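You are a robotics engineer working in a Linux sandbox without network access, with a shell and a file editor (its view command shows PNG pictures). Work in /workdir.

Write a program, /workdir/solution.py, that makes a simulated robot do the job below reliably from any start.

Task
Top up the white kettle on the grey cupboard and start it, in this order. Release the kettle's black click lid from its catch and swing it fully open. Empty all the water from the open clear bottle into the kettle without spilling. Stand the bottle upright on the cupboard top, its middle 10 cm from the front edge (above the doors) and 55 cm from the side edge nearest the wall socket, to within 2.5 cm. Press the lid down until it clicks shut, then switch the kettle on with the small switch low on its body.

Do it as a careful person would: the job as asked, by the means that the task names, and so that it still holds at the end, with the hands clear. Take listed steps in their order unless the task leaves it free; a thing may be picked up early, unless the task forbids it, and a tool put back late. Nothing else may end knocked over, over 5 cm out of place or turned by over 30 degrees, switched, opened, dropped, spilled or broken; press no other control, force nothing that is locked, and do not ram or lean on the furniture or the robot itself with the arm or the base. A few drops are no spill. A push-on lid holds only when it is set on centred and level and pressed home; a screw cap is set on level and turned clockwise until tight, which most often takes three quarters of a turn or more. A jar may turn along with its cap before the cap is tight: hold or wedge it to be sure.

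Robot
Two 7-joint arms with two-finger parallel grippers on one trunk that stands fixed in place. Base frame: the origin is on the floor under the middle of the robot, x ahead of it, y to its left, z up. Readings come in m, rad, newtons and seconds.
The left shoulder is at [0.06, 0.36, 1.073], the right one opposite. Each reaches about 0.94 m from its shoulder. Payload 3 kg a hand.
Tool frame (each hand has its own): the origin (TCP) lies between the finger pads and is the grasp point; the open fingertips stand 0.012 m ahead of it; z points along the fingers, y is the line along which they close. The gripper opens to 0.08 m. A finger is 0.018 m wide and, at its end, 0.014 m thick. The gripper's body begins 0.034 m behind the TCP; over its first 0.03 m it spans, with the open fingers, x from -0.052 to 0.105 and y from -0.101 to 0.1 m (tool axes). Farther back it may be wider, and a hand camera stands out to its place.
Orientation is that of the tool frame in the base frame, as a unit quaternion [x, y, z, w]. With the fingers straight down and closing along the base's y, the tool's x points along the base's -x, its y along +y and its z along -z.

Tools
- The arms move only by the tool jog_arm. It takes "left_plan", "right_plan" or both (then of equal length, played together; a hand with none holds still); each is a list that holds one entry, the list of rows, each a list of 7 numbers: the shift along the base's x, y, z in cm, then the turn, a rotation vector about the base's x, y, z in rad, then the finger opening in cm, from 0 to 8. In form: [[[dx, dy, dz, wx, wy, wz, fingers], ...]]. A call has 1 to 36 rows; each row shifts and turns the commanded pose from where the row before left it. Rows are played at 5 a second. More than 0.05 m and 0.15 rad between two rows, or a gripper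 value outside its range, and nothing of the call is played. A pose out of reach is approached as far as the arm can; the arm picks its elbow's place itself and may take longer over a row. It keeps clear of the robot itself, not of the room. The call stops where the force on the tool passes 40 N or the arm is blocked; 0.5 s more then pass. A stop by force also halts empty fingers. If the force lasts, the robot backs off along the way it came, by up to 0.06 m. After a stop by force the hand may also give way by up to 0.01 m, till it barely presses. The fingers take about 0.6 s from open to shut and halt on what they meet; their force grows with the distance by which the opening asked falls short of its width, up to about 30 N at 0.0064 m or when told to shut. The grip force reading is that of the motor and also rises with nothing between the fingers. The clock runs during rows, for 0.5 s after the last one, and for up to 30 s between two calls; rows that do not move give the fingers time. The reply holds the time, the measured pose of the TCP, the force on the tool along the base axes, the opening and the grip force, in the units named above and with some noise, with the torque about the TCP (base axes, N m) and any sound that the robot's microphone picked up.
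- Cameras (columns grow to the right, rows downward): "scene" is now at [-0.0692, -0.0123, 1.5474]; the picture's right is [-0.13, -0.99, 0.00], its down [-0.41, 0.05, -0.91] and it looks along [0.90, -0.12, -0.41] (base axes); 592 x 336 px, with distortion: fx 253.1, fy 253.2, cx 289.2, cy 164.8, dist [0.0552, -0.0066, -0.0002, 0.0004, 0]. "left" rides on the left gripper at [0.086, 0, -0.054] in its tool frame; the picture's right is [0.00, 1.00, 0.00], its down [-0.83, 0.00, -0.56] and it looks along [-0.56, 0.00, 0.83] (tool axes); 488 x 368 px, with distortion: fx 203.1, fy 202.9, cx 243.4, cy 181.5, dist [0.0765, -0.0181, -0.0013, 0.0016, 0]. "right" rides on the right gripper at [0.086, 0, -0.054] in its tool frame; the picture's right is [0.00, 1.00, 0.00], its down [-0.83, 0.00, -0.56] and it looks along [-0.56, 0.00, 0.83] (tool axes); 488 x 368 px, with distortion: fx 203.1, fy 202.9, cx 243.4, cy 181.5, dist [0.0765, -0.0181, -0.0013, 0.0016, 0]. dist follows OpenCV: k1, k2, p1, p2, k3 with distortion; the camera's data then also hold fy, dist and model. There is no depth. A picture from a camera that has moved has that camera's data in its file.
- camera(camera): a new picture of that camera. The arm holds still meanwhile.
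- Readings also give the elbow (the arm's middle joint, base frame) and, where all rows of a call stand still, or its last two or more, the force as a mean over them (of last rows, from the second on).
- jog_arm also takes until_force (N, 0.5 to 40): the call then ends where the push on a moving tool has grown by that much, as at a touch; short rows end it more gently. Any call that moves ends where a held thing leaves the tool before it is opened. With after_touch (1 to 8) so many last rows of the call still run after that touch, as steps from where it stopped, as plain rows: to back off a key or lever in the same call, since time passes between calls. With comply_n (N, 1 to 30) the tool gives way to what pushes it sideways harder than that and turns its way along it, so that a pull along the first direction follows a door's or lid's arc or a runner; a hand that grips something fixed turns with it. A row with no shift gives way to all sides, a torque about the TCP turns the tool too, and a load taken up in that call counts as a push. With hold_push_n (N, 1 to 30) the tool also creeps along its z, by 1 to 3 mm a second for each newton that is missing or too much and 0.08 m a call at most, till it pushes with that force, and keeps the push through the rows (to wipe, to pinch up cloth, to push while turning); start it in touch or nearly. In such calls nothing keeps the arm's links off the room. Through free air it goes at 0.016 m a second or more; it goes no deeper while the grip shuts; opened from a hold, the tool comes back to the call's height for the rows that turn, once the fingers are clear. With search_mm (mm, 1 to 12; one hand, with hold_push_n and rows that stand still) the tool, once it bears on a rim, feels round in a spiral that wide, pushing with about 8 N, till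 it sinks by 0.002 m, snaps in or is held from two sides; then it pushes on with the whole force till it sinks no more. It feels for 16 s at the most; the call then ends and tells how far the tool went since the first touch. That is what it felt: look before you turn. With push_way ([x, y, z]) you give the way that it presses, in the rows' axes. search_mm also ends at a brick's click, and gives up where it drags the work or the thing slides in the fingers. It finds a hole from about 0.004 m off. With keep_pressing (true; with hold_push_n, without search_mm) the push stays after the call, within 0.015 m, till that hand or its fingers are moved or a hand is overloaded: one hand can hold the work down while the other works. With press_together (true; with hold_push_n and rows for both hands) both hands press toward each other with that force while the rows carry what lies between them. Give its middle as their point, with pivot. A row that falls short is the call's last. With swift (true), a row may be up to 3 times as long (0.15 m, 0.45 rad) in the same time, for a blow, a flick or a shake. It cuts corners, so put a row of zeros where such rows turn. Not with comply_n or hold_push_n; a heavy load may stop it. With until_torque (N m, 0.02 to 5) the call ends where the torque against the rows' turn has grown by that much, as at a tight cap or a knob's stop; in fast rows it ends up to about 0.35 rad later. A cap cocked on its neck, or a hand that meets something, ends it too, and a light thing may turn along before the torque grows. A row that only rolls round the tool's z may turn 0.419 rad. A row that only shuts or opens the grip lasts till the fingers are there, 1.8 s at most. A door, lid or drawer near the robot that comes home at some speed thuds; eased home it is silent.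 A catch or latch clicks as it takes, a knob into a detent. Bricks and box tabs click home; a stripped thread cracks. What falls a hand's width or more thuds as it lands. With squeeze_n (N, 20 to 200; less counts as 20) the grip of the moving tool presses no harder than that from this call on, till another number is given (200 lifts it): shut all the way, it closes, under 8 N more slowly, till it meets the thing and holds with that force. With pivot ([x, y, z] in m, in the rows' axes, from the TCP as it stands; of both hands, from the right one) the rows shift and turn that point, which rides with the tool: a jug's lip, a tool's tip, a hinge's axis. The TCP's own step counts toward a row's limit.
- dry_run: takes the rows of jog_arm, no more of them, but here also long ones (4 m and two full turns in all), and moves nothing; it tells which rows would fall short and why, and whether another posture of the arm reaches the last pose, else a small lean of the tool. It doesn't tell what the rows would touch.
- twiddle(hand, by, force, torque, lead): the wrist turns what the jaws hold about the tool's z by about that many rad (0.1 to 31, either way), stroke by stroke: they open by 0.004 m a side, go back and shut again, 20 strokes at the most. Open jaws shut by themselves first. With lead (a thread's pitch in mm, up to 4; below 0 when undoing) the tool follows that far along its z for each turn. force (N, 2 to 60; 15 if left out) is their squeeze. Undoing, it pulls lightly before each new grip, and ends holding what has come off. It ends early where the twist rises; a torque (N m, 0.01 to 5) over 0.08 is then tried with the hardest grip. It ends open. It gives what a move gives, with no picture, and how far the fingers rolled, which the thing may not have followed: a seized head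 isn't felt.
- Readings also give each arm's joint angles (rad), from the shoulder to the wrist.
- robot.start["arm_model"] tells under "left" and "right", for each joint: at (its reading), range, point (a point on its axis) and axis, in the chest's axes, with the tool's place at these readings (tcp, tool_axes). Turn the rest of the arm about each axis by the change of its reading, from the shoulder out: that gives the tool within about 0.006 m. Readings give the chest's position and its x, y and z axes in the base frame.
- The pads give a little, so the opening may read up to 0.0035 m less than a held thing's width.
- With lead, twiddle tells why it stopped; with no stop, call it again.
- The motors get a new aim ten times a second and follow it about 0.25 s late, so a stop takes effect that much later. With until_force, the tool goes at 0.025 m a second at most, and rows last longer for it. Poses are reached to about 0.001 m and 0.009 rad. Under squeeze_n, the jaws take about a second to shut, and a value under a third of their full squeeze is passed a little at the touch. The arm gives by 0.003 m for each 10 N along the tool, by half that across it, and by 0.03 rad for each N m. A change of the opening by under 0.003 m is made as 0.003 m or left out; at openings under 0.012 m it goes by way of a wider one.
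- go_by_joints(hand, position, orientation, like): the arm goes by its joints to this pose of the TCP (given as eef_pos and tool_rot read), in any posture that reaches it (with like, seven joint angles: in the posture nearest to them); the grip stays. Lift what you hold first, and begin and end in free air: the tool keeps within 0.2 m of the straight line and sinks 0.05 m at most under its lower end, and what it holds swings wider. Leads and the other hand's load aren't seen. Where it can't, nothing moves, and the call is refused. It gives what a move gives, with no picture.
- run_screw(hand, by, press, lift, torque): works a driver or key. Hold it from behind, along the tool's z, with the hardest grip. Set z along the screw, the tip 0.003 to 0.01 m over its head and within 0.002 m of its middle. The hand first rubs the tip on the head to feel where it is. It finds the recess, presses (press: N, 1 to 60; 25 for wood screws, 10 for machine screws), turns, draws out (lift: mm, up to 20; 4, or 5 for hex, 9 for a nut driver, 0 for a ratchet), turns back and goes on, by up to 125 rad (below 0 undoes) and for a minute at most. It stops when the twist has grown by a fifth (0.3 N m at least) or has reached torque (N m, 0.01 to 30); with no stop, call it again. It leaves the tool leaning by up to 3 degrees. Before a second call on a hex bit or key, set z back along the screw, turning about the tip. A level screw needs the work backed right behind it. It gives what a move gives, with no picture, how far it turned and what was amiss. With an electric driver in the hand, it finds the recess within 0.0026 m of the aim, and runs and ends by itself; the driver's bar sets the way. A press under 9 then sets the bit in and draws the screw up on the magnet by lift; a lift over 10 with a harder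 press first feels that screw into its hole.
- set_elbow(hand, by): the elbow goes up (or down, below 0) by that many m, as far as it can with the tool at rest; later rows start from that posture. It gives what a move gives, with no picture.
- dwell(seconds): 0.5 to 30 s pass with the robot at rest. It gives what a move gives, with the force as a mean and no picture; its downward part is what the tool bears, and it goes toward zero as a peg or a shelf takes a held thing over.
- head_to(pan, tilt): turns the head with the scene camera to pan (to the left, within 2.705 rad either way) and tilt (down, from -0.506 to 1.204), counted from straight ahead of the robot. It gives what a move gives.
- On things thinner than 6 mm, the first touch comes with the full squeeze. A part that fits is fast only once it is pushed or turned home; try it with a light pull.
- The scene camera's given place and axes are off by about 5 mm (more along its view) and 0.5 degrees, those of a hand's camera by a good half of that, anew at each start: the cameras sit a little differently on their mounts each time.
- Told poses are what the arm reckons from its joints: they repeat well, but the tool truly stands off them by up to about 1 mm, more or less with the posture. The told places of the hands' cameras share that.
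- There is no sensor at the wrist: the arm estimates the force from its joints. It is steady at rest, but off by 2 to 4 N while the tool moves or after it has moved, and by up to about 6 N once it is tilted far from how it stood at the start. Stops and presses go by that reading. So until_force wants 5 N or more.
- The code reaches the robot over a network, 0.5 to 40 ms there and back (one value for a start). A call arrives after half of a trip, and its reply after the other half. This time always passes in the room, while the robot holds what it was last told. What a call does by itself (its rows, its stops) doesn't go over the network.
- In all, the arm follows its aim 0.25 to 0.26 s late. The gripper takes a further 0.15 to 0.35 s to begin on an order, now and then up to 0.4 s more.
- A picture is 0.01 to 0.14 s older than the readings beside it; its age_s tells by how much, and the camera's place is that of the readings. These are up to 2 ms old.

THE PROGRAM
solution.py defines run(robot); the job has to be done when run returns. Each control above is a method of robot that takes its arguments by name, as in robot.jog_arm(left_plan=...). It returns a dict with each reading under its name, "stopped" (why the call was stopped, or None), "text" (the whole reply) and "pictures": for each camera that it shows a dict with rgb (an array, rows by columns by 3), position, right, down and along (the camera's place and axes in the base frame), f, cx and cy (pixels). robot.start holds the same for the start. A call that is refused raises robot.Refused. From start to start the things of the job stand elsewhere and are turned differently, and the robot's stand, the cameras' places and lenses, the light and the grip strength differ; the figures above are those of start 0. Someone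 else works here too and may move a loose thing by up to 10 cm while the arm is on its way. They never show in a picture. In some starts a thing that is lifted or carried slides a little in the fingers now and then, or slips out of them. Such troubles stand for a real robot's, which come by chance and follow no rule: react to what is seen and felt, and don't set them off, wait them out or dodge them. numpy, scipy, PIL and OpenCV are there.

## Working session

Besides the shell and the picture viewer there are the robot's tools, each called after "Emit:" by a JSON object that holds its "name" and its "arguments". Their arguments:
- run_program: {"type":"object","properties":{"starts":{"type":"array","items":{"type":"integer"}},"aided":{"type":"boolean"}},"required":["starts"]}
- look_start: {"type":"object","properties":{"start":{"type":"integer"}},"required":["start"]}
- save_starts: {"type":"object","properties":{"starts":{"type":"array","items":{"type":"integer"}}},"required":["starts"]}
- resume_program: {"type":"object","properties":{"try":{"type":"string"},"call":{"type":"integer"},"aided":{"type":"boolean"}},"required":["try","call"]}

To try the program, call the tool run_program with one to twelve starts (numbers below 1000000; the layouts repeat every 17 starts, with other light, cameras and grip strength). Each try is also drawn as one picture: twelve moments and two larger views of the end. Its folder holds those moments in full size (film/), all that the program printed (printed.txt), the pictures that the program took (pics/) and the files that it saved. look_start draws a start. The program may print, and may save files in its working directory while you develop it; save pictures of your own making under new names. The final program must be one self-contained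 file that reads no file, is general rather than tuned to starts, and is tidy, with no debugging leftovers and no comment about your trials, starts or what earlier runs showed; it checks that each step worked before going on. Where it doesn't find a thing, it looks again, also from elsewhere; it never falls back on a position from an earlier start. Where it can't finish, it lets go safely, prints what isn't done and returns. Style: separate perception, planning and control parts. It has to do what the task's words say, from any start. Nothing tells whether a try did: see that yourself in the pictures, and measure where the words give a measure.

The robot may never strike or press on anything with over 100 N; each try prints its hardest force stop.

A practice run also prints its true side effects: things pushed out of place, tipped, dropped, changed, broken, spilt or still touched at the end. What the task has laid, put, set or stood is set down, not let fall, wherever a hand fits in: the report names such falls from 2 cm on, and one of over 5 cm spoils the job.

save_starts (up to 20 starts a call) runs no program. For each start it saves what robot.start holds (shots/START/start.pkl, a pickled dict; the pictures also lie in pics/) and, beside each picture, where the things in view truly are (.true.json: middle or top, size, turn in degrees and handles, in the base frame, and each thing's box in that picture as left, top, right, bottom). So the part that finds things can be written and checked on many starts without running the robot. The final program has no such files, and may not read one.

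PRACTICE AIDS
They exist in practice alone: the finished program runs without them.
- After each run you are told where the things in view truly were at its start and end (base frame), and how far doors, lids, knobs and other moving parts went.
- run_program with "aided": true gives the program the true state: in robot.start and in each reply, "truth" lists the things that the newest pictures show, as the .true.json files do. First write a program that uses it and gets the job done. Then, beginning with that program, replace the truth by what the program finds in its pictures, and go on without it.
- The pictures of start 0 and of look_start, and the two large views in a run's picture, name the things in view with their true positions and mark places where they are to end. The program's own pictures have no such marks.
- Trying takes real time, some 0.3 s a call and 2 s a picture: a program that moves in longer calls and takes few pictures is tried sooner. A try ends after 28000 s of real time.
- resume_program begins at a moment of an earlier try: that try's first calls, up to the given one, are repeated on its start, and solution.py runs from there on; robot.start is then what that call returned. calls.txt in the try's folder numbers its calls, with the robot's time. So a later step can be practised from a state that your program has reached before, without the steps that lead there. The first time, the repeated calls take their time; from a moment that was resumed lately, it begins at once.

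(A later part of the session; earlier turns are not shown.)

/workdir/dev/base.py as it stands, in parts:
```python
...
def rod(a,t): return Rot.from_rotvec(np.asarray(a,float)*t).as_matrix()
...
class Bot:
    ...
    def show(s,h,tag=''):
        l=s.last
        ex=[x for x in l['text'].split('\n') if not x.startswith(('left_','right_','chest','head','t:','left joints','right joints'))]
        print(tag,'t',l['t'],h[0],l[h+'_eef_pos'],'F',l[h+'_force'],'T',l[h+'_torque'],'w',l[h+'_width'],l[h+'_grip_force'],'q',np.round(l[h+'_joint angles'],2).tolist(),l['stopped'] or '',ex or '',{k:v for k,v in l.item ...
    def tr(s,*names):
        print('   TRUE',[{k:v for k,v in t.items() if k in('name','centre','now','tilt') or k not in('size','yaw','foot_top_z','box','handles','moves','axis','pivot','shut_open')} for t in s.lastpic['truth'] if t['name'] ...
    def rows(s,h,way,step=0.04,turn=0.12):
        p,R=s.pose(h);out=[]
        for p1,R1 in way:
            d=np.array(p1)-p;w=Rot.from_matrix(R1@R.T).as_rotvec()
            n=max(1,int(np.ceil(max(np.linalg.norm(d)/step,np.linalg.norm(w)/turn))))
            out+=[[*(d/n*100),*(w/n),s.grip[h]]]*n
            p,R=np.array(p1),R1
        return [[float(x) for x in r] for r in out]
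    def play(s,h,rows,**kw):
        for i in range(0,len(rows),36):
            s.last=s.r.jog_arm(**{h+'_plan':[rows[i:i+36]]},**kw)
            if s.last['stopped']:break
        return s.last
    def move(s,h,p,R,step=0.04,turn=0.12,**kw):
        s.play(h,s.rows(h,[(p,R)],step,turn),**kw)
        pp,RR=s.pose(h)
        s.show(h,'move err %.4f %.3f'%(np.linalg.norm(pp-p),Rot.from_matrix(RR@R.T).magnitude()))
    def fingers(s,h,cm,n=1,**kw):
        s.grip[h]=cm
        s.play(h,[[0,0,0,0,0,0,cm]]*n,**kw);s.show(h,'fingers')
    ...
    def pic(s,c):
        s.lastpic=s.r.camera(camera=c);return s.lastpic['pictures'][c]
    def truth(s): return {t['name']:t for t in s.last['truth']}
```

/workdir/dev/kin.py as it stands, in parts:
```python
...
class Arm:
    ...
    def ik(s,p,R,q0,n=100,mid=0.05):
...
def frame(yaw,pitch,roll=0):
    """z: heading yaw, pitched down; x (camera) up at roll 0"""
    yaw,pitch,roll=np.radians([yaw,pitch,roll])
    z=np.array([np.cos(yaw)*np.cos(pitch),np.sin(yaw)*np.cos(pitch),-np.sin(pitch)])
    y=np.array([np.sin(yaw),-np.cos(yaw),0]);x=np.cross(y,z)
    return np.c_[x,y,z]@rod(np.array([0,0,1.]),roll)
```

View /tmp/a.png

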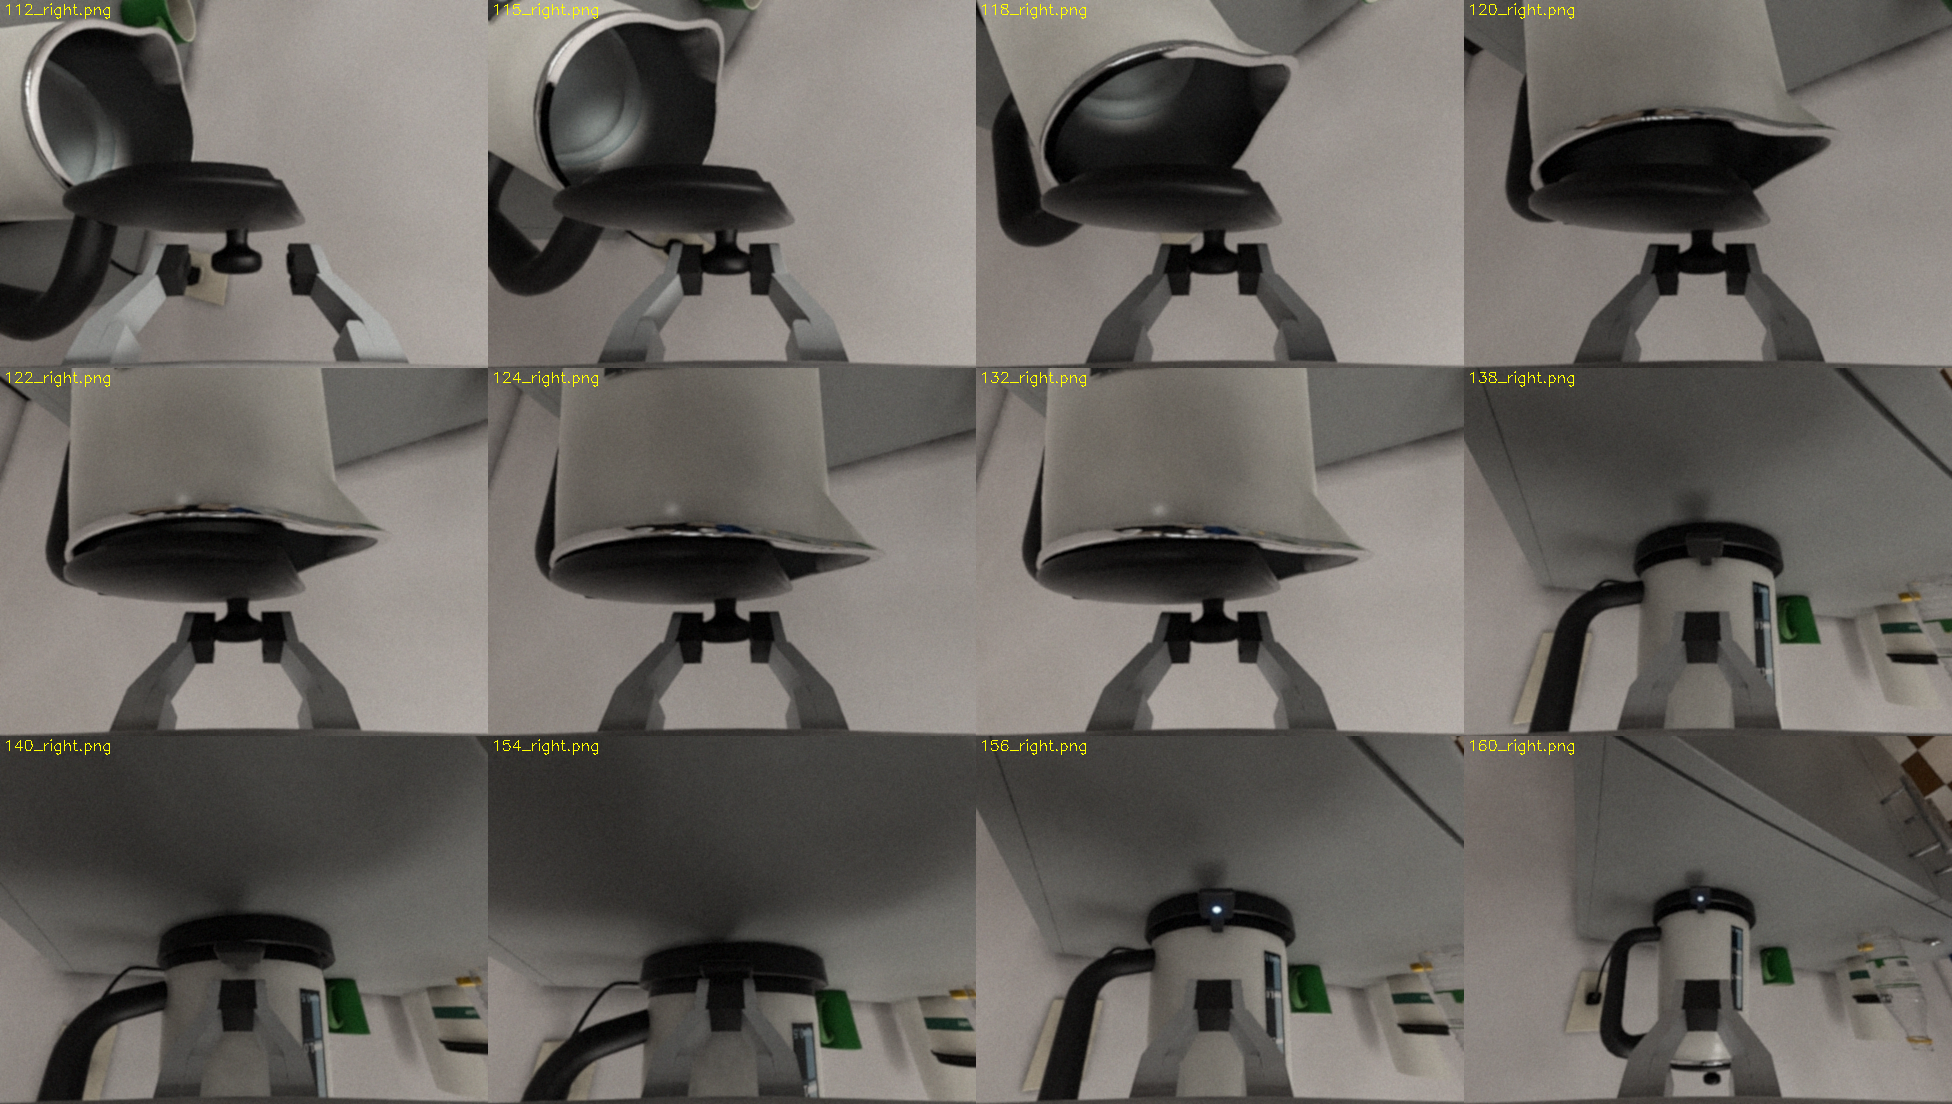

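```bash
cd /workdir
cat > /tmp/t.py <<'E'
import sys; sys.path.insert(0,'/workdir/dev')
from kin import *
L=Arm('left')
lip=np.array([0.133,0.013,0])
for K in [(0.86,-0.155),(0.86,-0.105),(0.81,-0.155),(0.76,-0.055)]:
  for yaw in (-10,-5,0,5,10,20):
    u=np.array([np.sin(np.radians(yaw)),-np.cos(np.radians(yaw)),0])
    q=np.array([0.51, 0.6, 0.14, 1.46, -2.05, 0.94, -1.66]);o=''
    for th,back,h in [(40,0.03,0.16),(70,0.03,0.055),(90,0.025,0.03),(125,0.02,0.025)]:
        R=frame(yaw,0,th);p=np.r_[K,1.07]-back*u+[0,0,h]-R@lip
        q,e=L.ik(p,R,q,mid=0.05)
        o+=' | e%.3f q4 %.2f q5 %.2f q6 %.2f q7 %.2f'%(e,q[3],q[4],q[5],q[6])
    print(K,yaw,o)
for B in [(0.659,0.155),(0.785,0.141),(0.72,0.257),(0.667,0.305),(0.767,0.255),(0.65,0.35),(0.85,0.3),(0.7,0.0)]:
  for yaw in (5,15,25):
    R=frame(yaw,0,0);o='';q=np.array([0.44,-0.35,0.15,2.45,-1.96,0.93,-0.9])
    for d,z in[(0.14,1.2),(0.13,0.96),(0,0.94)]:
        q,e=L.ik(np.r_[B,z]-d*R[:,2],R,q,mid=0.05)
        o+=' | e%.3f '%e+str(q.round(1))
    print(B,yaw,o)
E
python3 /tmp/t.py
```

```text
(0.86, -0.155) -10  | e0.000 q4 0.86 q5 -2.20 q6 0.29 q7 -1.48 | e0.000 q4 0.92 q5 -2.34 q6 0.24 q7 -1.56 | e0.000 q4 0.85 q5 -2.21 q6 0.14 q7 -1.86 | e0.000 q4 0.75 q5 -1.60 q6 0.07 q7 -3.09
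(0.86, -0.155) -5  | e0.000 q4 1.00 q5 -2.13 q6 0.42 q7 -1.55 | e0.000 q4 1.08 q5 -2.21 q6 0.35 q7 -1.72 | e0.000 q4 1.03 q5 -2.07 q6 0.24 q7 -2.03 | e0.000 q4 0.91 q5 -1.61 q6 0.18 q7 -3.10
(0.86, -0.155) 0  | e0.000 q4 1.10 q5 -2.06 q6 0.55 q7 -1.61 | e0.000 q4 1.20 q5 -2.10 q6 0.47 q7 -1.85 | e0.000 q4 1.16 q5 -1.97 q6 0.37 q7 -2.19 | e0.000 q4 1.02 q5 -1.60 q6 0.31 q7 -3.17
(0.86, -0.155) 5  | e0.000 q4 1.16 q5 -1.99 q6 0.67 q7 -1.67 | e0.000 q4 1.28 q5 -2.02 q6 0.60 q7 -1.96 | e0.000 q4 1.26 q5 -1.90 q6 0.51 q7 -2.32 | e0.000 q4 1.09 q5 -1.59 q6 0.45 q7 -3.23
(0.86, -0.155) 10  | e0.000 q4 1.20 q5 -1.93 q6 0.79 q7 -1.72 | e0.000 q4 1.34 q5 -1.94 q6 0.73 q7 -2.04 | e0.000 q4 1.32 q5 -1.84 q6 0.65 q7 -2.41 | e0.000 q4 1.13 q5 -1.58 q6 0.60 q7 -3.28
(0.86, -0.155) 20  | e0.000 q4 1.20 q5 -1.81 q6 1.03 q7 -1.81 | e0.000 q4 1.38 q5 -1.81 q6 0.98 q7 -2.17 | e0.000 q4 1.36 q5 -1.73 q6 0.92 q7 -2.55 | e0.000 q4 1.13 q5 -1.56 q6 0.89 q7 -3.38
(0.86, -0.105) -10  | e0.000 q4 1.03 q5 -2.46 q6 0.32 q7 -1.28 | e0.000 q4 1.10 q5 -2.63 q6 0.33 q7 -1.44 | e0.000 q4 1.05 q5 -2.59 q6 0.26 q7 -1.74 | e0.000 q4 0.81 q5 -2.07 q6 -0.01 q7 -2.52
(0.86, -0.105) -5  | e0.000 q4 1.15 q5 -2.31 q6 0.42 q7 -1.38 | e0.000 q4 1.21 q5 -2.43 q6 0.39 q7 -1.56 | e0.000 q4 1.16 q5 -2.37 q6 0.29 q7 -1.84 | e0.000 q4 0.99 q5 -1.85 q6 0.06 q7 -2.72
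(0.86, -0.105) 0  | e0.000 q4 1.24 q5 -2.20 q6 0.53 q7 -1.47 | e0.000 q4 1.31 q5 -2.28 q6 0.48 q7 -1.71 | e0.000 q4 1.27 q5 -2.18 q6 0.36 q7 -2.01 | e0.000 q4 1.13 q5 -1.74 q6 0.20 q7 -2.91
(0.86, -0.105) 5  | e0.000 q4 1.30 q5 -2.10 q6 0.64 q7 -1.55 | e0.000 q4 1.40 q5 -2.16 q6 0.58 q7 -1.84 | e0.000 q4 1.37 q5 -2.05 q6 0.48 q7 -2.17 | e0.000 q4 1.22 q5 -1.69 q6 0.35 q7 -3.05
(0.86, -0.105) 10  | e0.000 q4 1.35 q5 -2.02 q6 0.76 q7 -1.62 | e0.000 q4 1.46 q5 -2.06 q6 0.70 q7 -1.94 | e0.000 q4 1.44 q5 -1.96 q6 0.61 q7 -2.29 | e0.000 q4 1.28 q5 -1.67 q6 0.51 q7 -3.15
(0.86, -0.105) 20  | e0.000 q4 1.37 q5 -1.88 q6 0.99 q7 -1.72 | e0.000 q4 1.51 q5 -1.89 q6 0.94 q7 -2.08 | e0.000 q4 1.50 q5 -1.82 q6 0.88 q7 -2.46 | e0.000 q4 1.31 q5 -1.62 q6 0.82 q7 -3.28
(0.81, -0.155) -10  | e0.000 q4 1.25 q5 -2.40 q6 0.45 q7 -1.33 | e0.000 q4 1.31 q5 -2.52 q6 0.44 q7 -1.55 | e0.000 q4 1.27 q5 -2.48 q6 0.36 q7 -1.83 | e0.000 q4 1.07 q5 -2.09 q6 0.10 q7 -2.56
(0.81, -0.155) -5  | e0.000 q4 1.33 q5 -2.27 q6 0.55 q7 -1.43 | e0.000 q4 1.40 q5 -2.36 q6 0.52 q7 -1.68 | e0.000 q4 1.36 q5 -2.29 q6 0.41 q7 -1.97 | e0.000 q4 1.20 q5 -1.88 q6 0.19 q7 -2.78
(0.81, -0.155) 0  | e0.000 q4 1.39 q5 -2.16 q6 0.66 q7 -1.51 | e0.000 q4 1.47 q5 -2.23 q6 0.61 q7 -1.80 | e0.000 q4 1.44 q5 -2.14 q6 0.51 q7 -2.13 | e0.000 q4 1.30 q5 -1.79 q6 0.35 q7 -2.96
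(0.81, -0.155) 5  | e0.000 q4 1.43 q5 -2.07 q6 0.77 q7 -1.58 | e0.000 q4 1.53 q5 -2.12 q6 0.72 q7 -1.90 | e0.000 q4 1.51 q5 -2.03 q6 0.64 q7 -2.25 | e0.000 q4 1.36 q5 -1.74 q6 0.51 q7 -3.09
(0.81, -0.155) 10  | e0.000 q4 1.45 q5 -1.99 q6 0.88 q7 -1.64 | e0.000 q4 1.57 q5 -2.03 q6 0.84 q7 -1.99 | e0.000 q4 1.55 q5 -1.95 q6 0.76 q7 -2.35 | e0.000 q4 1.39 q5 -1.71 q6 0.67 q7 -3.17
(0.81, -0.155) 20  | e0.000 q4 1.44 q5 -1.85 q6 1.11 q7 -1.73 | e0.000 q4 1.59 q5 -1.86 q6 1.07 q7 -2.10 | e0.000 q4 1.58 q5 -1.80 q6 1.02 q7 -2.48 | e0.000 q4 1.38 q5 -1.64 q6 0.96 q7 -3.28
(0.76, -0.055) -10  | e0.000 q4 1.71 q5 -2.70 q6 0.57 q7 -1.11 | e0.000 q4 1.77 q5 -2.82 q6 0.63 q7 -1.46 | e0.000 q4 1.75 q5 -2.80 q6 0.58 q7 -1.81 | e0.000 q4 1.63 q5 -2.64 q6 0.44 q7 -2.55
(0.76, -0.055) -5  | e0.000 q4 1.76 q5 -2.55 q6 0.63 q7 -1.20 | e0.000 q4 1.83 q5 -2.66 q6 0.68 q7 -1.55 | e0.000 q4 1.81 q5 -2.64 q6 0.62 q7 -1.90 | e0.000 q4 1.69 q5 -2.46 q6 0.48 q7 -2.65
(0.76, -0.055) 0  | e0.000 q4 1.81 q5 -2.41 q6 0.71 q7 -1.30 | e0.000 q4 1.88 q5 -2.51 q6 0.74 q7 -1.65 | e0.000 q4 1.86 q5 -2.48 q6 0.68 q7 -2.01 | e0.000 q4 1.74 q5 -2.30 q6 0.55 q7 -2.77
(0.76, -0.055) 5  | e0.000 q4 1.85 q5 -2.28 q6 0.80 q7 -1.38 | e0.000 q4 1.93 q5 -2.38 q6 0.81 q7 -1.75 | e0.000 q4 1.91 q5 -2.34 q6 0.76 q7 -2.11 | e0.000 q4 1.79 q5 -2.17 q6 0.66 q7 -2.89
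(0.76, -0.055) 10  | e0.000 q4 1.87 q5 -2.17 q6 0.89 q7 -1.45 | e0.000 q4 1.97 q5 -2.25 q6 0.90 q7 -1.83 | e0.000 q4 1.95 q5 -2.22 q6 0.86 q7 -2.20 | e0.000 q4 1.82 q5 -2.06 q6 0.77 q7 -2.99
(0.76, -0.055) 20  | e0.000 q4 1.88 q5 -1.97 q6 1.09 q7 -1.56 | e0.000 q4 2.00 q5 -2.02 q6 1.09 q7 -1.95 | e0.000 q4 1.98 q5 -2.00 q6 1.06 q7 -2.33 | e0.000 q4 1.84 q5 -1.88 q6 1.00 q7 -3.11
(0.659, 0.155) 5  | e0.000 [ 0.4 -0.5  0.2  2.6 -2.1  0.8 -0.8] | e0.000 [ 0.5  0.1  0.2  2.7 -2.4  1.3 -0.3] | e0.000 [ 0.5  0.4 -0.1  2.3 -2.5  1.2 -0.2]
(0.659, 0.155) 15  | e0.000 [ 0.4 -0.4  0.3  2.5 -1.9  1.  -0.9] | e0.000 [ 0.5  0.2  0.3  2.5 -2.1  1.4 -0.4] | e0.000 [ 0.5  0.4  0.   2.2 -2.3  1.3 -0.4]
(0.659, 0.155) 25  | e0.000 [ 0.5 -0.2  0.3  2.4 -1.7  1.3 -0.9] | e0.000 [ 0.5  0.3  0.3  2.4 -1.9  1.5 -0.5] | e0.000 [ 0.5  0.5  0.1  2.2 -2.1  1.3 -0.4]
(0.785, 0.141) 5  | e0.000 [ 0.4 -0.1  0.1  2.2 -2.3  0.8 -0.7] | e0.000 [ 0.6  0.4 -0.   2.3 -2.5  1.2 -0.3] | e0.000 [ 0.7  0.7 -0.3  1.8 -2.5  0.9 -0.2]
(0.785, 0.141) 15  | e0.000 [ 0.4 -0.   0.2  2.2 -2.   1.  -0.9] | e0.000 [ 0.6  0.4  0.   2.2 -2.2  1.2 -0.4] | e0.000 [ 0.6  0.7 -0.2  1.8 -2.3  1.  -0.4]
(0.785, 0.141) 25  | e0.000 [ 0.5  0.1  0.2  2.  -1.8  1.2 -1. ] | e0.000 [ 0.6  0.5  0.1  2.  -2.   1.4 -0.6] | e0.000 [ 0.6  0.7 -0.2  1.7 -2.   1.1 -0.5]
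(0.72, 0.257) 5  | e0.000 [ 0.4 -0.4 -0.1  2.5 -2.5  0.7 -0.6] | e0.000 [ 0.5  0.1 -0.2  2.6 -2.7  1.2 -0.1] | e0.000 [ 0.7  0.5 -0.5  2.2 -2.7  1.  -0. ]
(0.72, 0.257) 15  | e0.000 [ 0.3 -0.4  0.1  2.5 -2.2  0.8 -0.8] | e0.000 [ 0.4  0.2  0.1  2.5 -2.4  1.3 -0.3] | e0.000 [ 0.5  0.5 -0.2  2.2 -2.5  1.1 -0.2]
(0.72, 0.257) 25  | e0.000 [ 0.4 -0.3  0.2  2.4 -1.9  1.  -0.9] | e0.000 [ 0.4  0.3  0.1  2.4 -2.1  1.4 -0.4] | e0.000 [ 0.5  0.5 -0.1  2.1 -2.3  1.2 -0.4]
(0.667, 0.305) 5  | e0.000 [ 0.5 -0.7 -0.3  2.7 -2.6  0.6 -0.7] | e0.000 [ 0.6  0.  -0.4  2.8 -2.8  1.3 -0.1] | e0.000 [ 0.8  0.4 -0.6  2.4 -2.8  1.1  0.1]
(0.667, 0.305) 15  | e0.000 [ 0.3 -0.6  0.   2.7 -2.2  0.7 -0.8] | e0.000 [ 0.4  0.1  0.1  2.8 -2.4  1.3 -0.2] | e0.000 [ 0.4  0.3 -0.2  2.4 -2.6  1.2 -0.2]
(0.667, 0.305) 25  | e0.000 [ 0.3 -0.5  0.1  2.6 -1.9  1.  -0.9] | e0.000 [ 0.4  0.1  0.2  2.6 -2.1  1.4 -0.3] | e0.000 [ 0.3  0.4 -0.1  2.3 -2.4  1.2 -0.3]
(0.767, 0.255) 5  | e0.000 [ 0.4 -0.3 -0.1  2.4 -2.5  0.6 -0.5] | e0.000 [ 0.5  0.2 -0.2  2.5 -2.7  1.2 -0.1] | e0.000 [ 0.7  0.6 -0.5  2.  -2.7  0.9  0. ]
(0.767, 0.255) 15  | e0.000 [ 0.3 -0.2  0.   2.3 -2.2  0.8 -0.7] | e0.000 [ 0.4  0.3 -0.   2.4 -2.4  1.2 -0.3] | e0.000 [ 0.5  0.6 -0.3  2.  -2.5  1.  -0.2]
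(0.767, 0.255) 25  | e0.000 [ 0.4 -0.1  0.1  2.3 -2.   1.  -0.9] | e0.000 [ 0.5  0.4  0.1  2.3 -2.1  1.3 -0.4] | e0.000 [ 0.5  0.6 -0.2  1.9 -2.2  1.1 -0.4]
(0.65, 0.35) 5  | e0.000 [ 0.6 -0.8 -0.5  2.7 -2.6  0.6 -0.8] | e0.022 [ 0.7 -0.1 -0.6  2.9 -2.9  1.3 -0.1] | e0.000 [ 1.1  0.5 -1.   2.5 -2.8  1.1  0.3]
(0.65, 0.35) 15  | e0.000 [ 0.3 -0.7 -0.1  2.7 -2.3  0.7 -0.7] | e0.000 [ 0.4 -0.  -0.1  2.8 -2.6  1.3 -0.2] | e0.000 [ 0.4  0.3 -0.3  2.5 -2.7  1.2 -0.1]
(0.65, 0.35) 25  | e0.000 [ 0.3 -0.6  0.1  2.7 -2.   0.9 -0.9] | e0.000 [ 0.3  0.1  0.2  2.7 -2.2  1.4 -0.3] | e0.000 [ 0.3  0.3 -0.1  2.4 -2.5  1.2 -0.2]
(0.85, 0.3) 5  | e0.000 [ 0.3 -0.  -0.2  2.1 -2.7  0.5 -0.4] | e0.000 [ 0.5  0.4 -0.4  2.2 -2.8  1.  -0. ] | e0.000 [ 0.7  0.9 -0.7  1.7 -2.8  0.7  0.2]
(0.85, 0.3) 15  | e0.000 [ 0.3 -0.  -0.1  2.1 -2.3  0.7 -0.7] | e0.000 [ 0.5  0.4 -0.2  2.2 -2.5  1.1 -0.2] | e0.000 [ 0.6  0.8 -0.5  1.6 -2.5  0.8 -0.1]
(0.85, 0.3) 25  | e0.000 [ 0.3  0.1 -0.   2.1 -2.1  0.9 -0.9] | e0.000 [ 0.5  0.5 -0.1  2.1 -2.2  1.1 -0.4] | e0.000 [ 0.5  0.8 -0.4  1.6 -2.2  0.8 -0.4]
(0.7, 0.0) 5  | e0.000 [ 0.5 -0.1  0.3  2.2 -1.9  1.  -0.9] | e0.000 [ 0.7  0.4  0.2  2.2 -2.2  1.3 -0.5] | e0.000 [ 0.8  0.6 -0.1  1.9 -2.3  1.1 -0.4]
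(0.7, 0.0) 15  | e0.000 [ 0.6  0.1  0.4  2.1 -1.8  1.3 -1. ] | e0.000 [ 0.7  0.5  0.2  2.1 -2.   1.4 -0.6] | e0.000 [ 0.7  0.7 -0.   1.8 -2.1  1.2 -0.6]
(0.7, 0.0) 25  | e0.000 [ 0.6  0.2  0.4  1.9 -1.7  1.5 -1.1] | e0.000 [ 0.8  0.6  0.2  1.9 -1.8  1.6 -0.7] | e0.000 [ 0.7  0.7  0.   1.7 -1.9  1.3 -0.7]
```

```bash
cd /workdir; grep -h stopped runs/008_start0/printed.txt | cut -c100-900; cat > dev/e5.py <<'E'
def run(robot):
    b=Bot(robot);b.last=robot.dwell(seconds=0.5);b.grip={'left':0,'right':5}
    K=np.array([0.81,-0.155,1.07])
    yaw=10
    u=np.array([np.sin(np.radians(yaw)),-np.cos(np.radians(yaw)),0])
    lip=np.array([0.133,0.013,0])
    def pose(th,back,h):
        R=frame(yaw,0,th);return K-back*u+[0,0,h]-R@lip,R
    def chk():
        b.pic('left');t=[t for t in b.lastpic['truth'] if t['name']=='water bottle'][0];p,R=b.pose('left');print('   inhand',R.T@(t['centre']-p),t['tilt'],t['foot_top_z'])
    r=robot.dry_run(left_plan=[[[0,0,0,0,0,0,0],[30,0,0,0,0,0,0]]]);print(r)
    b.play('left',b.rows('left',[pose(110,0.02,0.03),pose(90,0.03,0.04),pose(70,0.04,0.07),pose(50,0.08,0.13),pose(20,0.16,0.14)],0.02,0.08));chk()
    R=frame(10,0,0);G=np.array([0.715,0.2,0.94])
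    b.move('left',G+[0,0,0.08],R,step=0.03);chk()
    b.move('left',G+[0,0,0.012],R,step=0.02);chk()
    b.move('left',G+[0,0,-0.01],R,step=0.003,until_force=6);chk()
    b.fingers('left',6.8,2);chk()
    b.fingers('left',8,2);chk()
    p,R=b.pose('left');b.move('left',p-0.1*R[:,2],R,step=0.02);b.pic('left');b.tr('water bottle')
E
cat dev/base.py dev/e5.py > solution.py
```

```text
.0586 27.2 q [0.32, 0.47, 0.05, 2.15, -2.55, 1.14, -0.3] stopped in row 7 (left hand): the force on the tool changed by as much as was asked; the commanded pose now lies on the row's line, as far along as the tool got ["stopped in row 7 (left hand): the force on the tool changed by as much as was asked; the commanded pose now lies on the row's line, as far along as the tool got"] 
```

Emit:
{"name": "resume_program", "arguments": {"try": "runs/007_start0", "call": 77, "aided": true}}

```text
start 0: the program ran to its end; ended at 111 s after 16 calls; force stops 0; side effects: none; picture: runs/009_start0/film.png
truly, at the start (base frame, m): kettle lid middle [0.811, -0.155, 1.075], turned to -0.0 degrees (shut 0.0, open 82.0); water bottle middle [0.7, 0.184, 0.966], turned 176.0 degrees; kettle middle [0.81, -0.183, 0.974], turned -90.0 degrees; drinks cupboard top top [0.827, 0.15, 0.86], turned -90.0 degrees; kettle switch middle [0.713, -0.207, 0.898], turned to 0.0 degrees (shut 0.0, open 14.0)
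truly, at the end (base frame, m): kettle lid middle [0.81, -0.208, 1.132], turned to 81.8 degrees (shut 0.0, open 82.0); water bottle middle [0.717, 0.204, 0.966], turned 173.0 degrees; kettle middle [0.81, -0.186, 0.974], turned -90.0 degrees; drinks cupboard top top [0.827, 0.15, 0.86], turned -90.0 degrees; kettle switch middle [0.713, -0.209, 0.898], turned to 0.0 degrees (shut 0.0, open 14.0); teaspoon middle [0.69, 0.323, 0.867], turned 110.0 degrees; lid middle [0.77, 0.293, 0.866], turned 90.0 degrees; mug middle [0.91, 0.11, 0.907], turned -110.0 degrees; white paper cup middle [0.85, 0.413, 0.918], turned -90.0 degrees; cup lid middle [0.85, 0.413, 0.979], turned -90.0 degrees; kettle base middle [0.81, -0.152, 0.871], turned -90.0 degrees; kettle plug middle [1.022, -0.29, 0.99], turned -90.0 degrees; kettle cord middle [0.957, -0.241, 0.9]; mug middle [0.672, 0.613, 0.907], turned 90.0 degrees
truly, parts that move: kettle lid turns from 0 (shut) to 82 (open) degrees: -0 at the start, -0 to 81.8 on the way, 81.8 at the end; kettle switch turns from 0 (shut) to 14 (open) degrees: 0 at the start, 0 to 0 on the way, 0 at the end
': 'kettle switch', 'centre': [0.713, -0.209, 0.898], 'handles': [[0.708, -0.212, 0.902]], 'moves': 'turns', 'axis': [0.49, -0.87, 0.0], 'pivot': [0.747, -0.19, 0.898], 'now': 0.0, 'shut_open': [0.0, 14.0]}, {'name': 'kettle base', 'centre': [0.81, -0.152, 0.871], 'size': [0.179, 0.179, 0.023], 'yaw': -90.0, 'tilt': 0, 'foot_top_z': [0.86, 0.883]}, {'name': 'mug', 'centre': [0.91, 0.11, 0.907], 'size': [0.116, 0.078, 0.095], 'yaw': -110.0, 'tilt': 0, 'foot_top_z': [0.86, 0.955], 'handles': [[0.892, 0.06, 0.915]]}, {'name': 'kettle plug', 'centre': [1.022, -0.29, 0.99], 'size': [0.026, 0.024, 0.037], 'yaw': -90.0, 'tilt': 90, 'foot_top_z':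 [0.978, 1.002]}, {'name': 'kettle cord', 'centre': [0.957, -0.241, 0.9], 'corners': [[0.901, -0.152, 0.868], [0.968, -0.29, 0.944], [1.004, -0.29, 0.99], [0.922, -0.155, 0.865]], 'top_z': 0.99}], 'pictures': {}}
   inhand [0.027  0.0001 0.003 ] 20 [1.001, 1.228]
move err 0.0013 0.005 t 103.8 l [0.7147, 0.2003, 1.0212] F [0.9, 1.5, 5.2] T [-0.31, 0.33, -0.1] w 0.0586 28.0 q [0.31, 0.3, 0.05, 2.18, -2.51, 1.02, -0.39]   
   inhand [0.0268 0.0008 0.0033] 0 [0.941, 1.154]
move err 0.0014 0.004 t 105.1 l [0.7151, 0.1994, 0.9507] F [1.2, 1.7, 4.2] T [-0.18, 0.44, -0.26] w 0.0586 27.3 q [0.32, 0.45, 0.05, 2.16, -2.54, 1.13, -0.3]   
   inhand [0.0263 0.     0.003 ] 1 [0.87, 1.084]
move err 0.0101 0.006 t 106.8 l [0.7155, 0.2003, 0.9401] F [1.0, 1.8, 5.0] T [-0.16, 0.45, -0.19] w 0.0586 27.7 q [0.32, 0.47, 0.05, 2.15, -2.55, 1.14, -0.29] stopped in row 6 (left hand): the force on the tool changed by as much as was asked; the commanded pose now lies on the row's line, as far along as the tool got ["stopped in row 6 (left hand): the force on the tool changed by as much as was asked; the commanded pose now lies on the row's line, as far along as the tool got"] 
   inhand [0.0269 0.     0.0037] 1 [0.86, 1.074]
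fingers t 108.2 l [0.7155, 0.2003, 0.9401] F [0.9, 1.6, 4.9] T [-0.17, 0.48, -0.19] w 0.0685 0.1 q [0.32, 0.47, 0.05, 2.15, -2.55, 1.15, -0.3]   
   inhand [ 0.0269 -0.0033  0.0022] 0 [0.86, 1.073]
fingers t 109.3 l [0.7155, 0.2003, 0.9401] F [0.6, 1.5, 4.5] T [-0.19, 0.46, -0.18] w 0.0794 0.1 q [0.32, 0.47, 0.05, 2.15, -2.55, 1.15, -0.29]   
   inhand [ 0.0259 -0.0033  0.0022] 0 [0.86, 1.073]
move err 0.0006 0.003 t 110.9 l [0.6165, 0.1827, 0.9398] F [1.1, 2.4, 3.6] T [-0.25, 0.35, -0.35] w 0.0794 0.1 q [0.4, 0.31, 0.1, 2.44, -2.44, 1.29, -0.27]   
   TRUE [{'name': 'water bottle', 'centre': [0.717, 0.204, 0.966], 'tilt': 0}]
```

```bash
cd /workdir; d=$(ls -d runs/* | tail -1); cat $d/printed.txt | sed 's/ q \[[^]]*\]//; s/ T \[[^]]*\]//' | cut -c1-900 | head -4
```

```text
{'stopped': None, 'text': 'left hand would fall short: row 2 (row 2: joint 7 at its end (1 is at the shoulder); short by 0.208 m and 0.0 rad; no clear posture reaches the last pose from here)', 'left hand would fall short': 'row 2 (row 2: joint 7 at its end (1 is at the shoulder); short by 0.208 m and 0.0 rad; no clear posture reaches the last pose from here)', 'truth': [{'name': 'kettle lid', 'centre': [0.81, -0.208, 1.132], 'handles': [[0.809, -0.229, 1.152]], 'moves': 'turns', 'axis': [1.0, -0.01, 0.0], 'pivot': [0.809, -0.216, 1.075], 'now': 81.8, 'shut_open': [0.0, 82.0]}, {'name': 'water bottle', 'centre': [0.798, -0.068, 1.172], 'size': [0.064, 0.064, 0.213], 'yaw': -160.0, 'tilt': 130, 'foot_top_z': [1.074, 1.27]}, {'name': 'kettle', 'centre': [0.81, -0.186, 0.974], 'size': [0.219, 0.156, 0.196], 'yaw': -90.0, 'tilt': 0, 'foot_top_z': [0.876, 1.072], 'handles': [[0.809, -0.28, 0.
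   inhand [0.027  0.0001 0.003 ] 20 [1.001, 1.228]
move err 0.0013 0.005 t 103.8 l [0.7147, 0.2003, 1.0212] F [0.9, 1.5, 5.2] w 0.0586 28.0   
   inhand [0.0268 0.0008 0.0033] 0 [0.941, 1.154]
```

```bash
cd /workdir; cat > dev/e6.py <<'E'
def run(robot):
    b=Bot(robot);T=b.truth()
    H=np.array(T['kettle lid']['pivot']);N=np.array(T['kettle lid']['handles'][0]);ax=np.array([1.,0,0])
    R=frame(-20,52,180);G=N+[0,0,0.002]
    b.grip['right']=5
    b.move('right',G-0.06*R[:,2],R)
    b.move('right',G,R,step=0.02)
    a=0
    def chk():
        b.pic('right');T={t['name']:t for t in b.lastpic['truth']};print('   ',T['kettle lid']['now'],T['kettle']['centre'],T['kettle']['tilt']);return T['kettle lid']['now']
    for goal in [75,68,62,79]:
        b.fingers('right',0)
        way=[(H+rod(ax,t)@(G-H),rod(ax,t)@R) for t in np.radians(np.linspace(a,goal,max(1,int(abs(goal-a))//4)+1)[1:])]
        b.play('right',b.rows('right',way,0.01,0.1),comply_n=5);b.show('right',str(goal));chk()
        b.fingers('right',5);b.last=robot.dwell(seconds=2);b.show('right');a=chk()
        Q=rod(ax,np.radians(a));b.move('right',H+Q@(G-H),Q@R,step=0.02)
E
cat dev/base.py dev/e6.py > solution.py
```

```text
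(no output)
```

Emit:
{"name": "run_program", "arguments": {"starts": [1], "aided": true}}

```text
start 1: the program ran to its end; ended at 50 s after 30 calls; force stops 0; side effects: none; picture: runs/010_start1/film.png
truly, at the start (base frame, m): kettle lid middle [0.861, -0.155, 1.075], turned to -0.0 degrees (shut 0.0, open 82.0); water bottle middle [0.73, 0.073, 0.966], turned -39.0 degrees; kettle middle [0.86, -0.183, 0.974], turned -90.0 degrees; drinks cupboard top top [0.877, 0.15, 0.86], turned -90.0 degrees; kettle switch middle [0.763, -0.207, 0.898], turned to 0.0 degrees (shut 0.0, open 14.0)
truly, at the end (base frame, m): kettle lid middle [0.862, -0.207, 1.132], turned to 81.9 degrees (shut 0.0, open 82.0); water bottle middle [0.73, 0.073, 0.966], turned -39.0 degrees; kettle middle [0.861, -0.185, 0.974], turned -89.0 degrees; drinks cupboard top top [0.877, 0.15, 0.86], turned -90.0 degrees; kettle switch middle [0.765, -0.211, 0.898], turned to 0.0 degrees (shut 0.0, open 14.0); kettle plug middle [1.072, -0.29, 0.99], turned -90.0 degrees; kettle cord middle [1.007, -0.241, 0.9]; kettle base middle [0.86, -0.152, 0.871], turned -90.0 degrees; mug middle [0.96, 0.11, 0.907], turned -110.0 degrees
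truly, parts that move: kettle lid turns from 0 (shut) to 82 (open) degrees: -0 at the start, -0 to 81.9 on the way, 81.9 at the end; kettle switch turns from 0 (shut) to 14 (open) degrees: 0 at the start, 0 to 0 on the way, 0 at the end
 0.01, 0.18] w 0.0495 0.1 q [-0.65, 0.77, 1.05, 1.49, 0.51, 0.4, 0.35]   
fingers t 18.5 r [0.86, -0.2203, 1.1533] F [0.8, 0.2, -2.1] T [-0.36, 0.21, 0.22] w 0.0228 45.1 q [-0.64, 0.77, 1.05, 1.5, 0.51, 0.39, 0.35]   
68 t 19.4 r [0.8607, -0.2093, 1.1544] F [-0.4, -1.7, -2.3] T [-0.19, -0.12, 0.09] w 0.0228 44.6 q [-0.55, 0.71, 0.94, 1.48, 0.43, 0.41, 0.42]   
    68.2 [0.862, -0.185, 0.975] 0
fingers t 20.6 r [0.8598, -0.2093, 1.1565] F [0.5, 0.4, -1.2] T [-0.14, -0.08, 0.06] w 0.0498 0.0 q [-0.56, 0.7, 0.94, 1.48, 0.43, 0.41, 0.42]  ['heard: click'] 
 t 23.1 r [0.8597, -0.2094, 1.1562] F [0.5, 0.4, -1.2] T [-0.16, -0.07, 0.08] w 0.0498 0.1 q [-0.56, 0.7, 0.94, 1.48, 0.43, 0.41, 0.42]   
    -0.0 [0.862, -0.185, 0.974] 0
move err 0.0010 0.006 t 26.4 r [0.8596, -0.1389, 1.0991] F [-0.7, 0.6, -1.1] T [0.02, -0.12, 0.0] w 0.0498 0.0 q [0.29, 0.67, 0.05, 1.2, -0.6, 0.81, 0.99]   
fingers t 28.7 r [0.8596, -0.1395, 1.0989] F [-1.2, 0.6, -2.1] T [0.09, -0.19, -0.06] w 0.0221 44.2 q [0.29, 0.67, 0.05, 1.2, -0.6, 0.81, 0.99]   
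62 t 32.3 r [0.8598, -0.2014, 1.1516] F [3.1, 0.6, -4.5] T [-0.27, 0.0, -0.03] w 0.0221 45.7 q [-0.46, 0.65, 0.81, 1.48, 0.42, 0.4, 0.44]   
    62.7 [0.861, -0.185, 0.974] 0
fingers t 34.2 r [0.8603, -0.2014, 1.1514] F [0.1, 0.7, -1.5] T [-0.16, -0.02, 0.05] w 0.0502 0.1 q [-0.45, 0.65, 0.81, 1.48, 0.42, 0.4, 0.44]  ['heard: click'] 
 t 36.8 r [0.8603, -0.2014, 1.1514] F [0.1, 0.8, -1.5] T [-0.16, -0.01, 0.02] w 0.0502 0.2 q [-0.45, 0.65, 0.81, 1.48, 0.42, 0.4, 0.44]   
    -0.0 [0.861, -0.185, 0.974] 0
move err 0.0029 0.005 t 39.3 r [0.8587, -0.1401, 1.1023] F [-0.7, 0.4, -1.0] T [-0.06, -0.05, 0.03] w 0.0502 0.0 q [0.32, 0.67, 0.01, 1.21, -0.57, 0.8, 0.97]   
fingers t 41.1 r [0.8591, -0.1395, 1.1015] F [0.0, 1.2, -1.7] T [-0.04, -0.14, 0.08] w 0.0228 45.0 q [0.32, 0.67, 0.0, 1.2, -0.57, 0.8, 0.97]   
79 t 45.5 r [0.861, -0.2241, 1.1518] F [3.4, 4.2, -4.9] T [-0.38, 0.11, -0.13] w 0.0224 45.5 q [-0.62, 0.75, 1.0, 1.48, 0.74, 0.44, 0.2]   
    78.0 [0.861, -0.185, 0.974] 0
fingers t 47.0 r [0.861, -0.2241, 1.152] F [1.9, 3.2, -0.2] T [-0.38, 0.19, -0.1] w 0.0495 0.1 q [-0.62, 0.75, 0.99, 1.48, 0.74, 0.44, 0.2]   
 t 49.5 r [0.861, -0.224, 1.1518] F [1.9, 3.3, -0.2] T [-0.37, 0.19, -0.1] w 0.0495 0.0 q [-0.62, 0.75, 0.99, 1.48, 0.74, 0.44, 0.2]   
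    81.5 [0.861, -0.185, 0.974] 0
move err 0.0020 0.006 t 50.3 r [0.8595, -0.2275, 1.1548] F [3.3, 1.5, -0.4] T [-0.28, 0.19, 0.19] w 0.0495 0.0 q [-0.64, 0.76, 1.02, 1.48, 0.76, 0.44, 0.19]
```

```bash
cd /workdir; d=$(ls -d runs/* | tail -1); cat $d/printed.txt | sed 's/ T \[[^]]*\]//' | cut -c1-200 | head -14
```

```text
move err 0.0018 0.006 t 3.7 r [0.8248, -0.1279, 1.148] F [0.4, 1.0, -0.7] w 0.0502 0.0 q [0.26, 0.54, 0.14, 1.3, -0.65, 0.87, 1.02]   
move err 0.0014 0.004 t 5.8 r [0.8598, -0.138, 1.099] F [-2.0, 0.6, -0.3] w 0.0502 0.0 q [0.26, 0.68, 0.11, 1.19, -0.65, 0.83, 1.02]   
fingers t 6.9 r [0.8598, -0.1379, 1.099] F [-1.5, 1.3, -0.2] w 0.0224 45.3 q [0.26, 0.68, 0.11, 1.19, -0.65, 0.83, 1.02]   
75 t 11.2 r [0.8611, -0.2181, 1.1517] F [-0.1, 2.3, -8.8] w 0.0224 44.5 q [-0.64, 0.79, 1.06, 1.49, 0.51, 0.39, 0.34]   
    75.8 [0.861, -0.184, 0.974] 0
fingers t 13.6 r [0.861, -0.2183, 1.1517] F [1.2, 1.1, -0.4] w 0.0495 0.1 q [-0.64, 0.79, 1.06, 1.49, 0.51, 0.39, 0.33]   
 t 16.1 r [0.861, -0.2183, 1.1515] F [1.1, 1.1, -0.3] w 0.0495 0.1 q [-0.64, 0.79, 1.06, 1.49, 0.51, 0.39, 0.33]   
    75.8 [0.861, -0.184, 0.974] 0
move err 0.0017 0.007 t 16.9 r [0.8595, -0.2202, 1.1554] F [1.3, 0.5, -2.3] w 0.0495 0.1 q [-0.65, 0.77, 1.05, 1.49, 0.51, 0.4, 0.35]   
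fingers t 18.5 r [0.86, -0.2203, 1.1533] F [0.8, 0.2, -2.1] w 0.0228 45.1 q [-0.64, 0.77, 1.05, 1.5, 0.51, 0.39, 0.35]   
68 t 19.4 r [0.8607, -0.2093, 1.1544] F [-0.4, -1.7, -2.3] w 0.0228 44.6 q [-0.55, 0.71, 0.94, 1.48, 0.43, 0.41, 0.42]   
    68.2 [0.862, -0.185, 0.975] 0
fingers t 20.6 r [0.8598, -0.2093, 1.1565] F [0.5, 0.4, -1.2] w 0.0498 0.0 q [-0.56, 0.7, 0.94, 1.48, 0.43, 0.41, 0.42]  ['heard: click'] 
 t 23.1 r [0.8597, -0.2094, 1.1562] F [0.5, 0.4, -1.2] w 0.0498 0.1 q [-0.56, 0.7, 0.94, 1.48, 0.43, 0.41, 0.42]   
```

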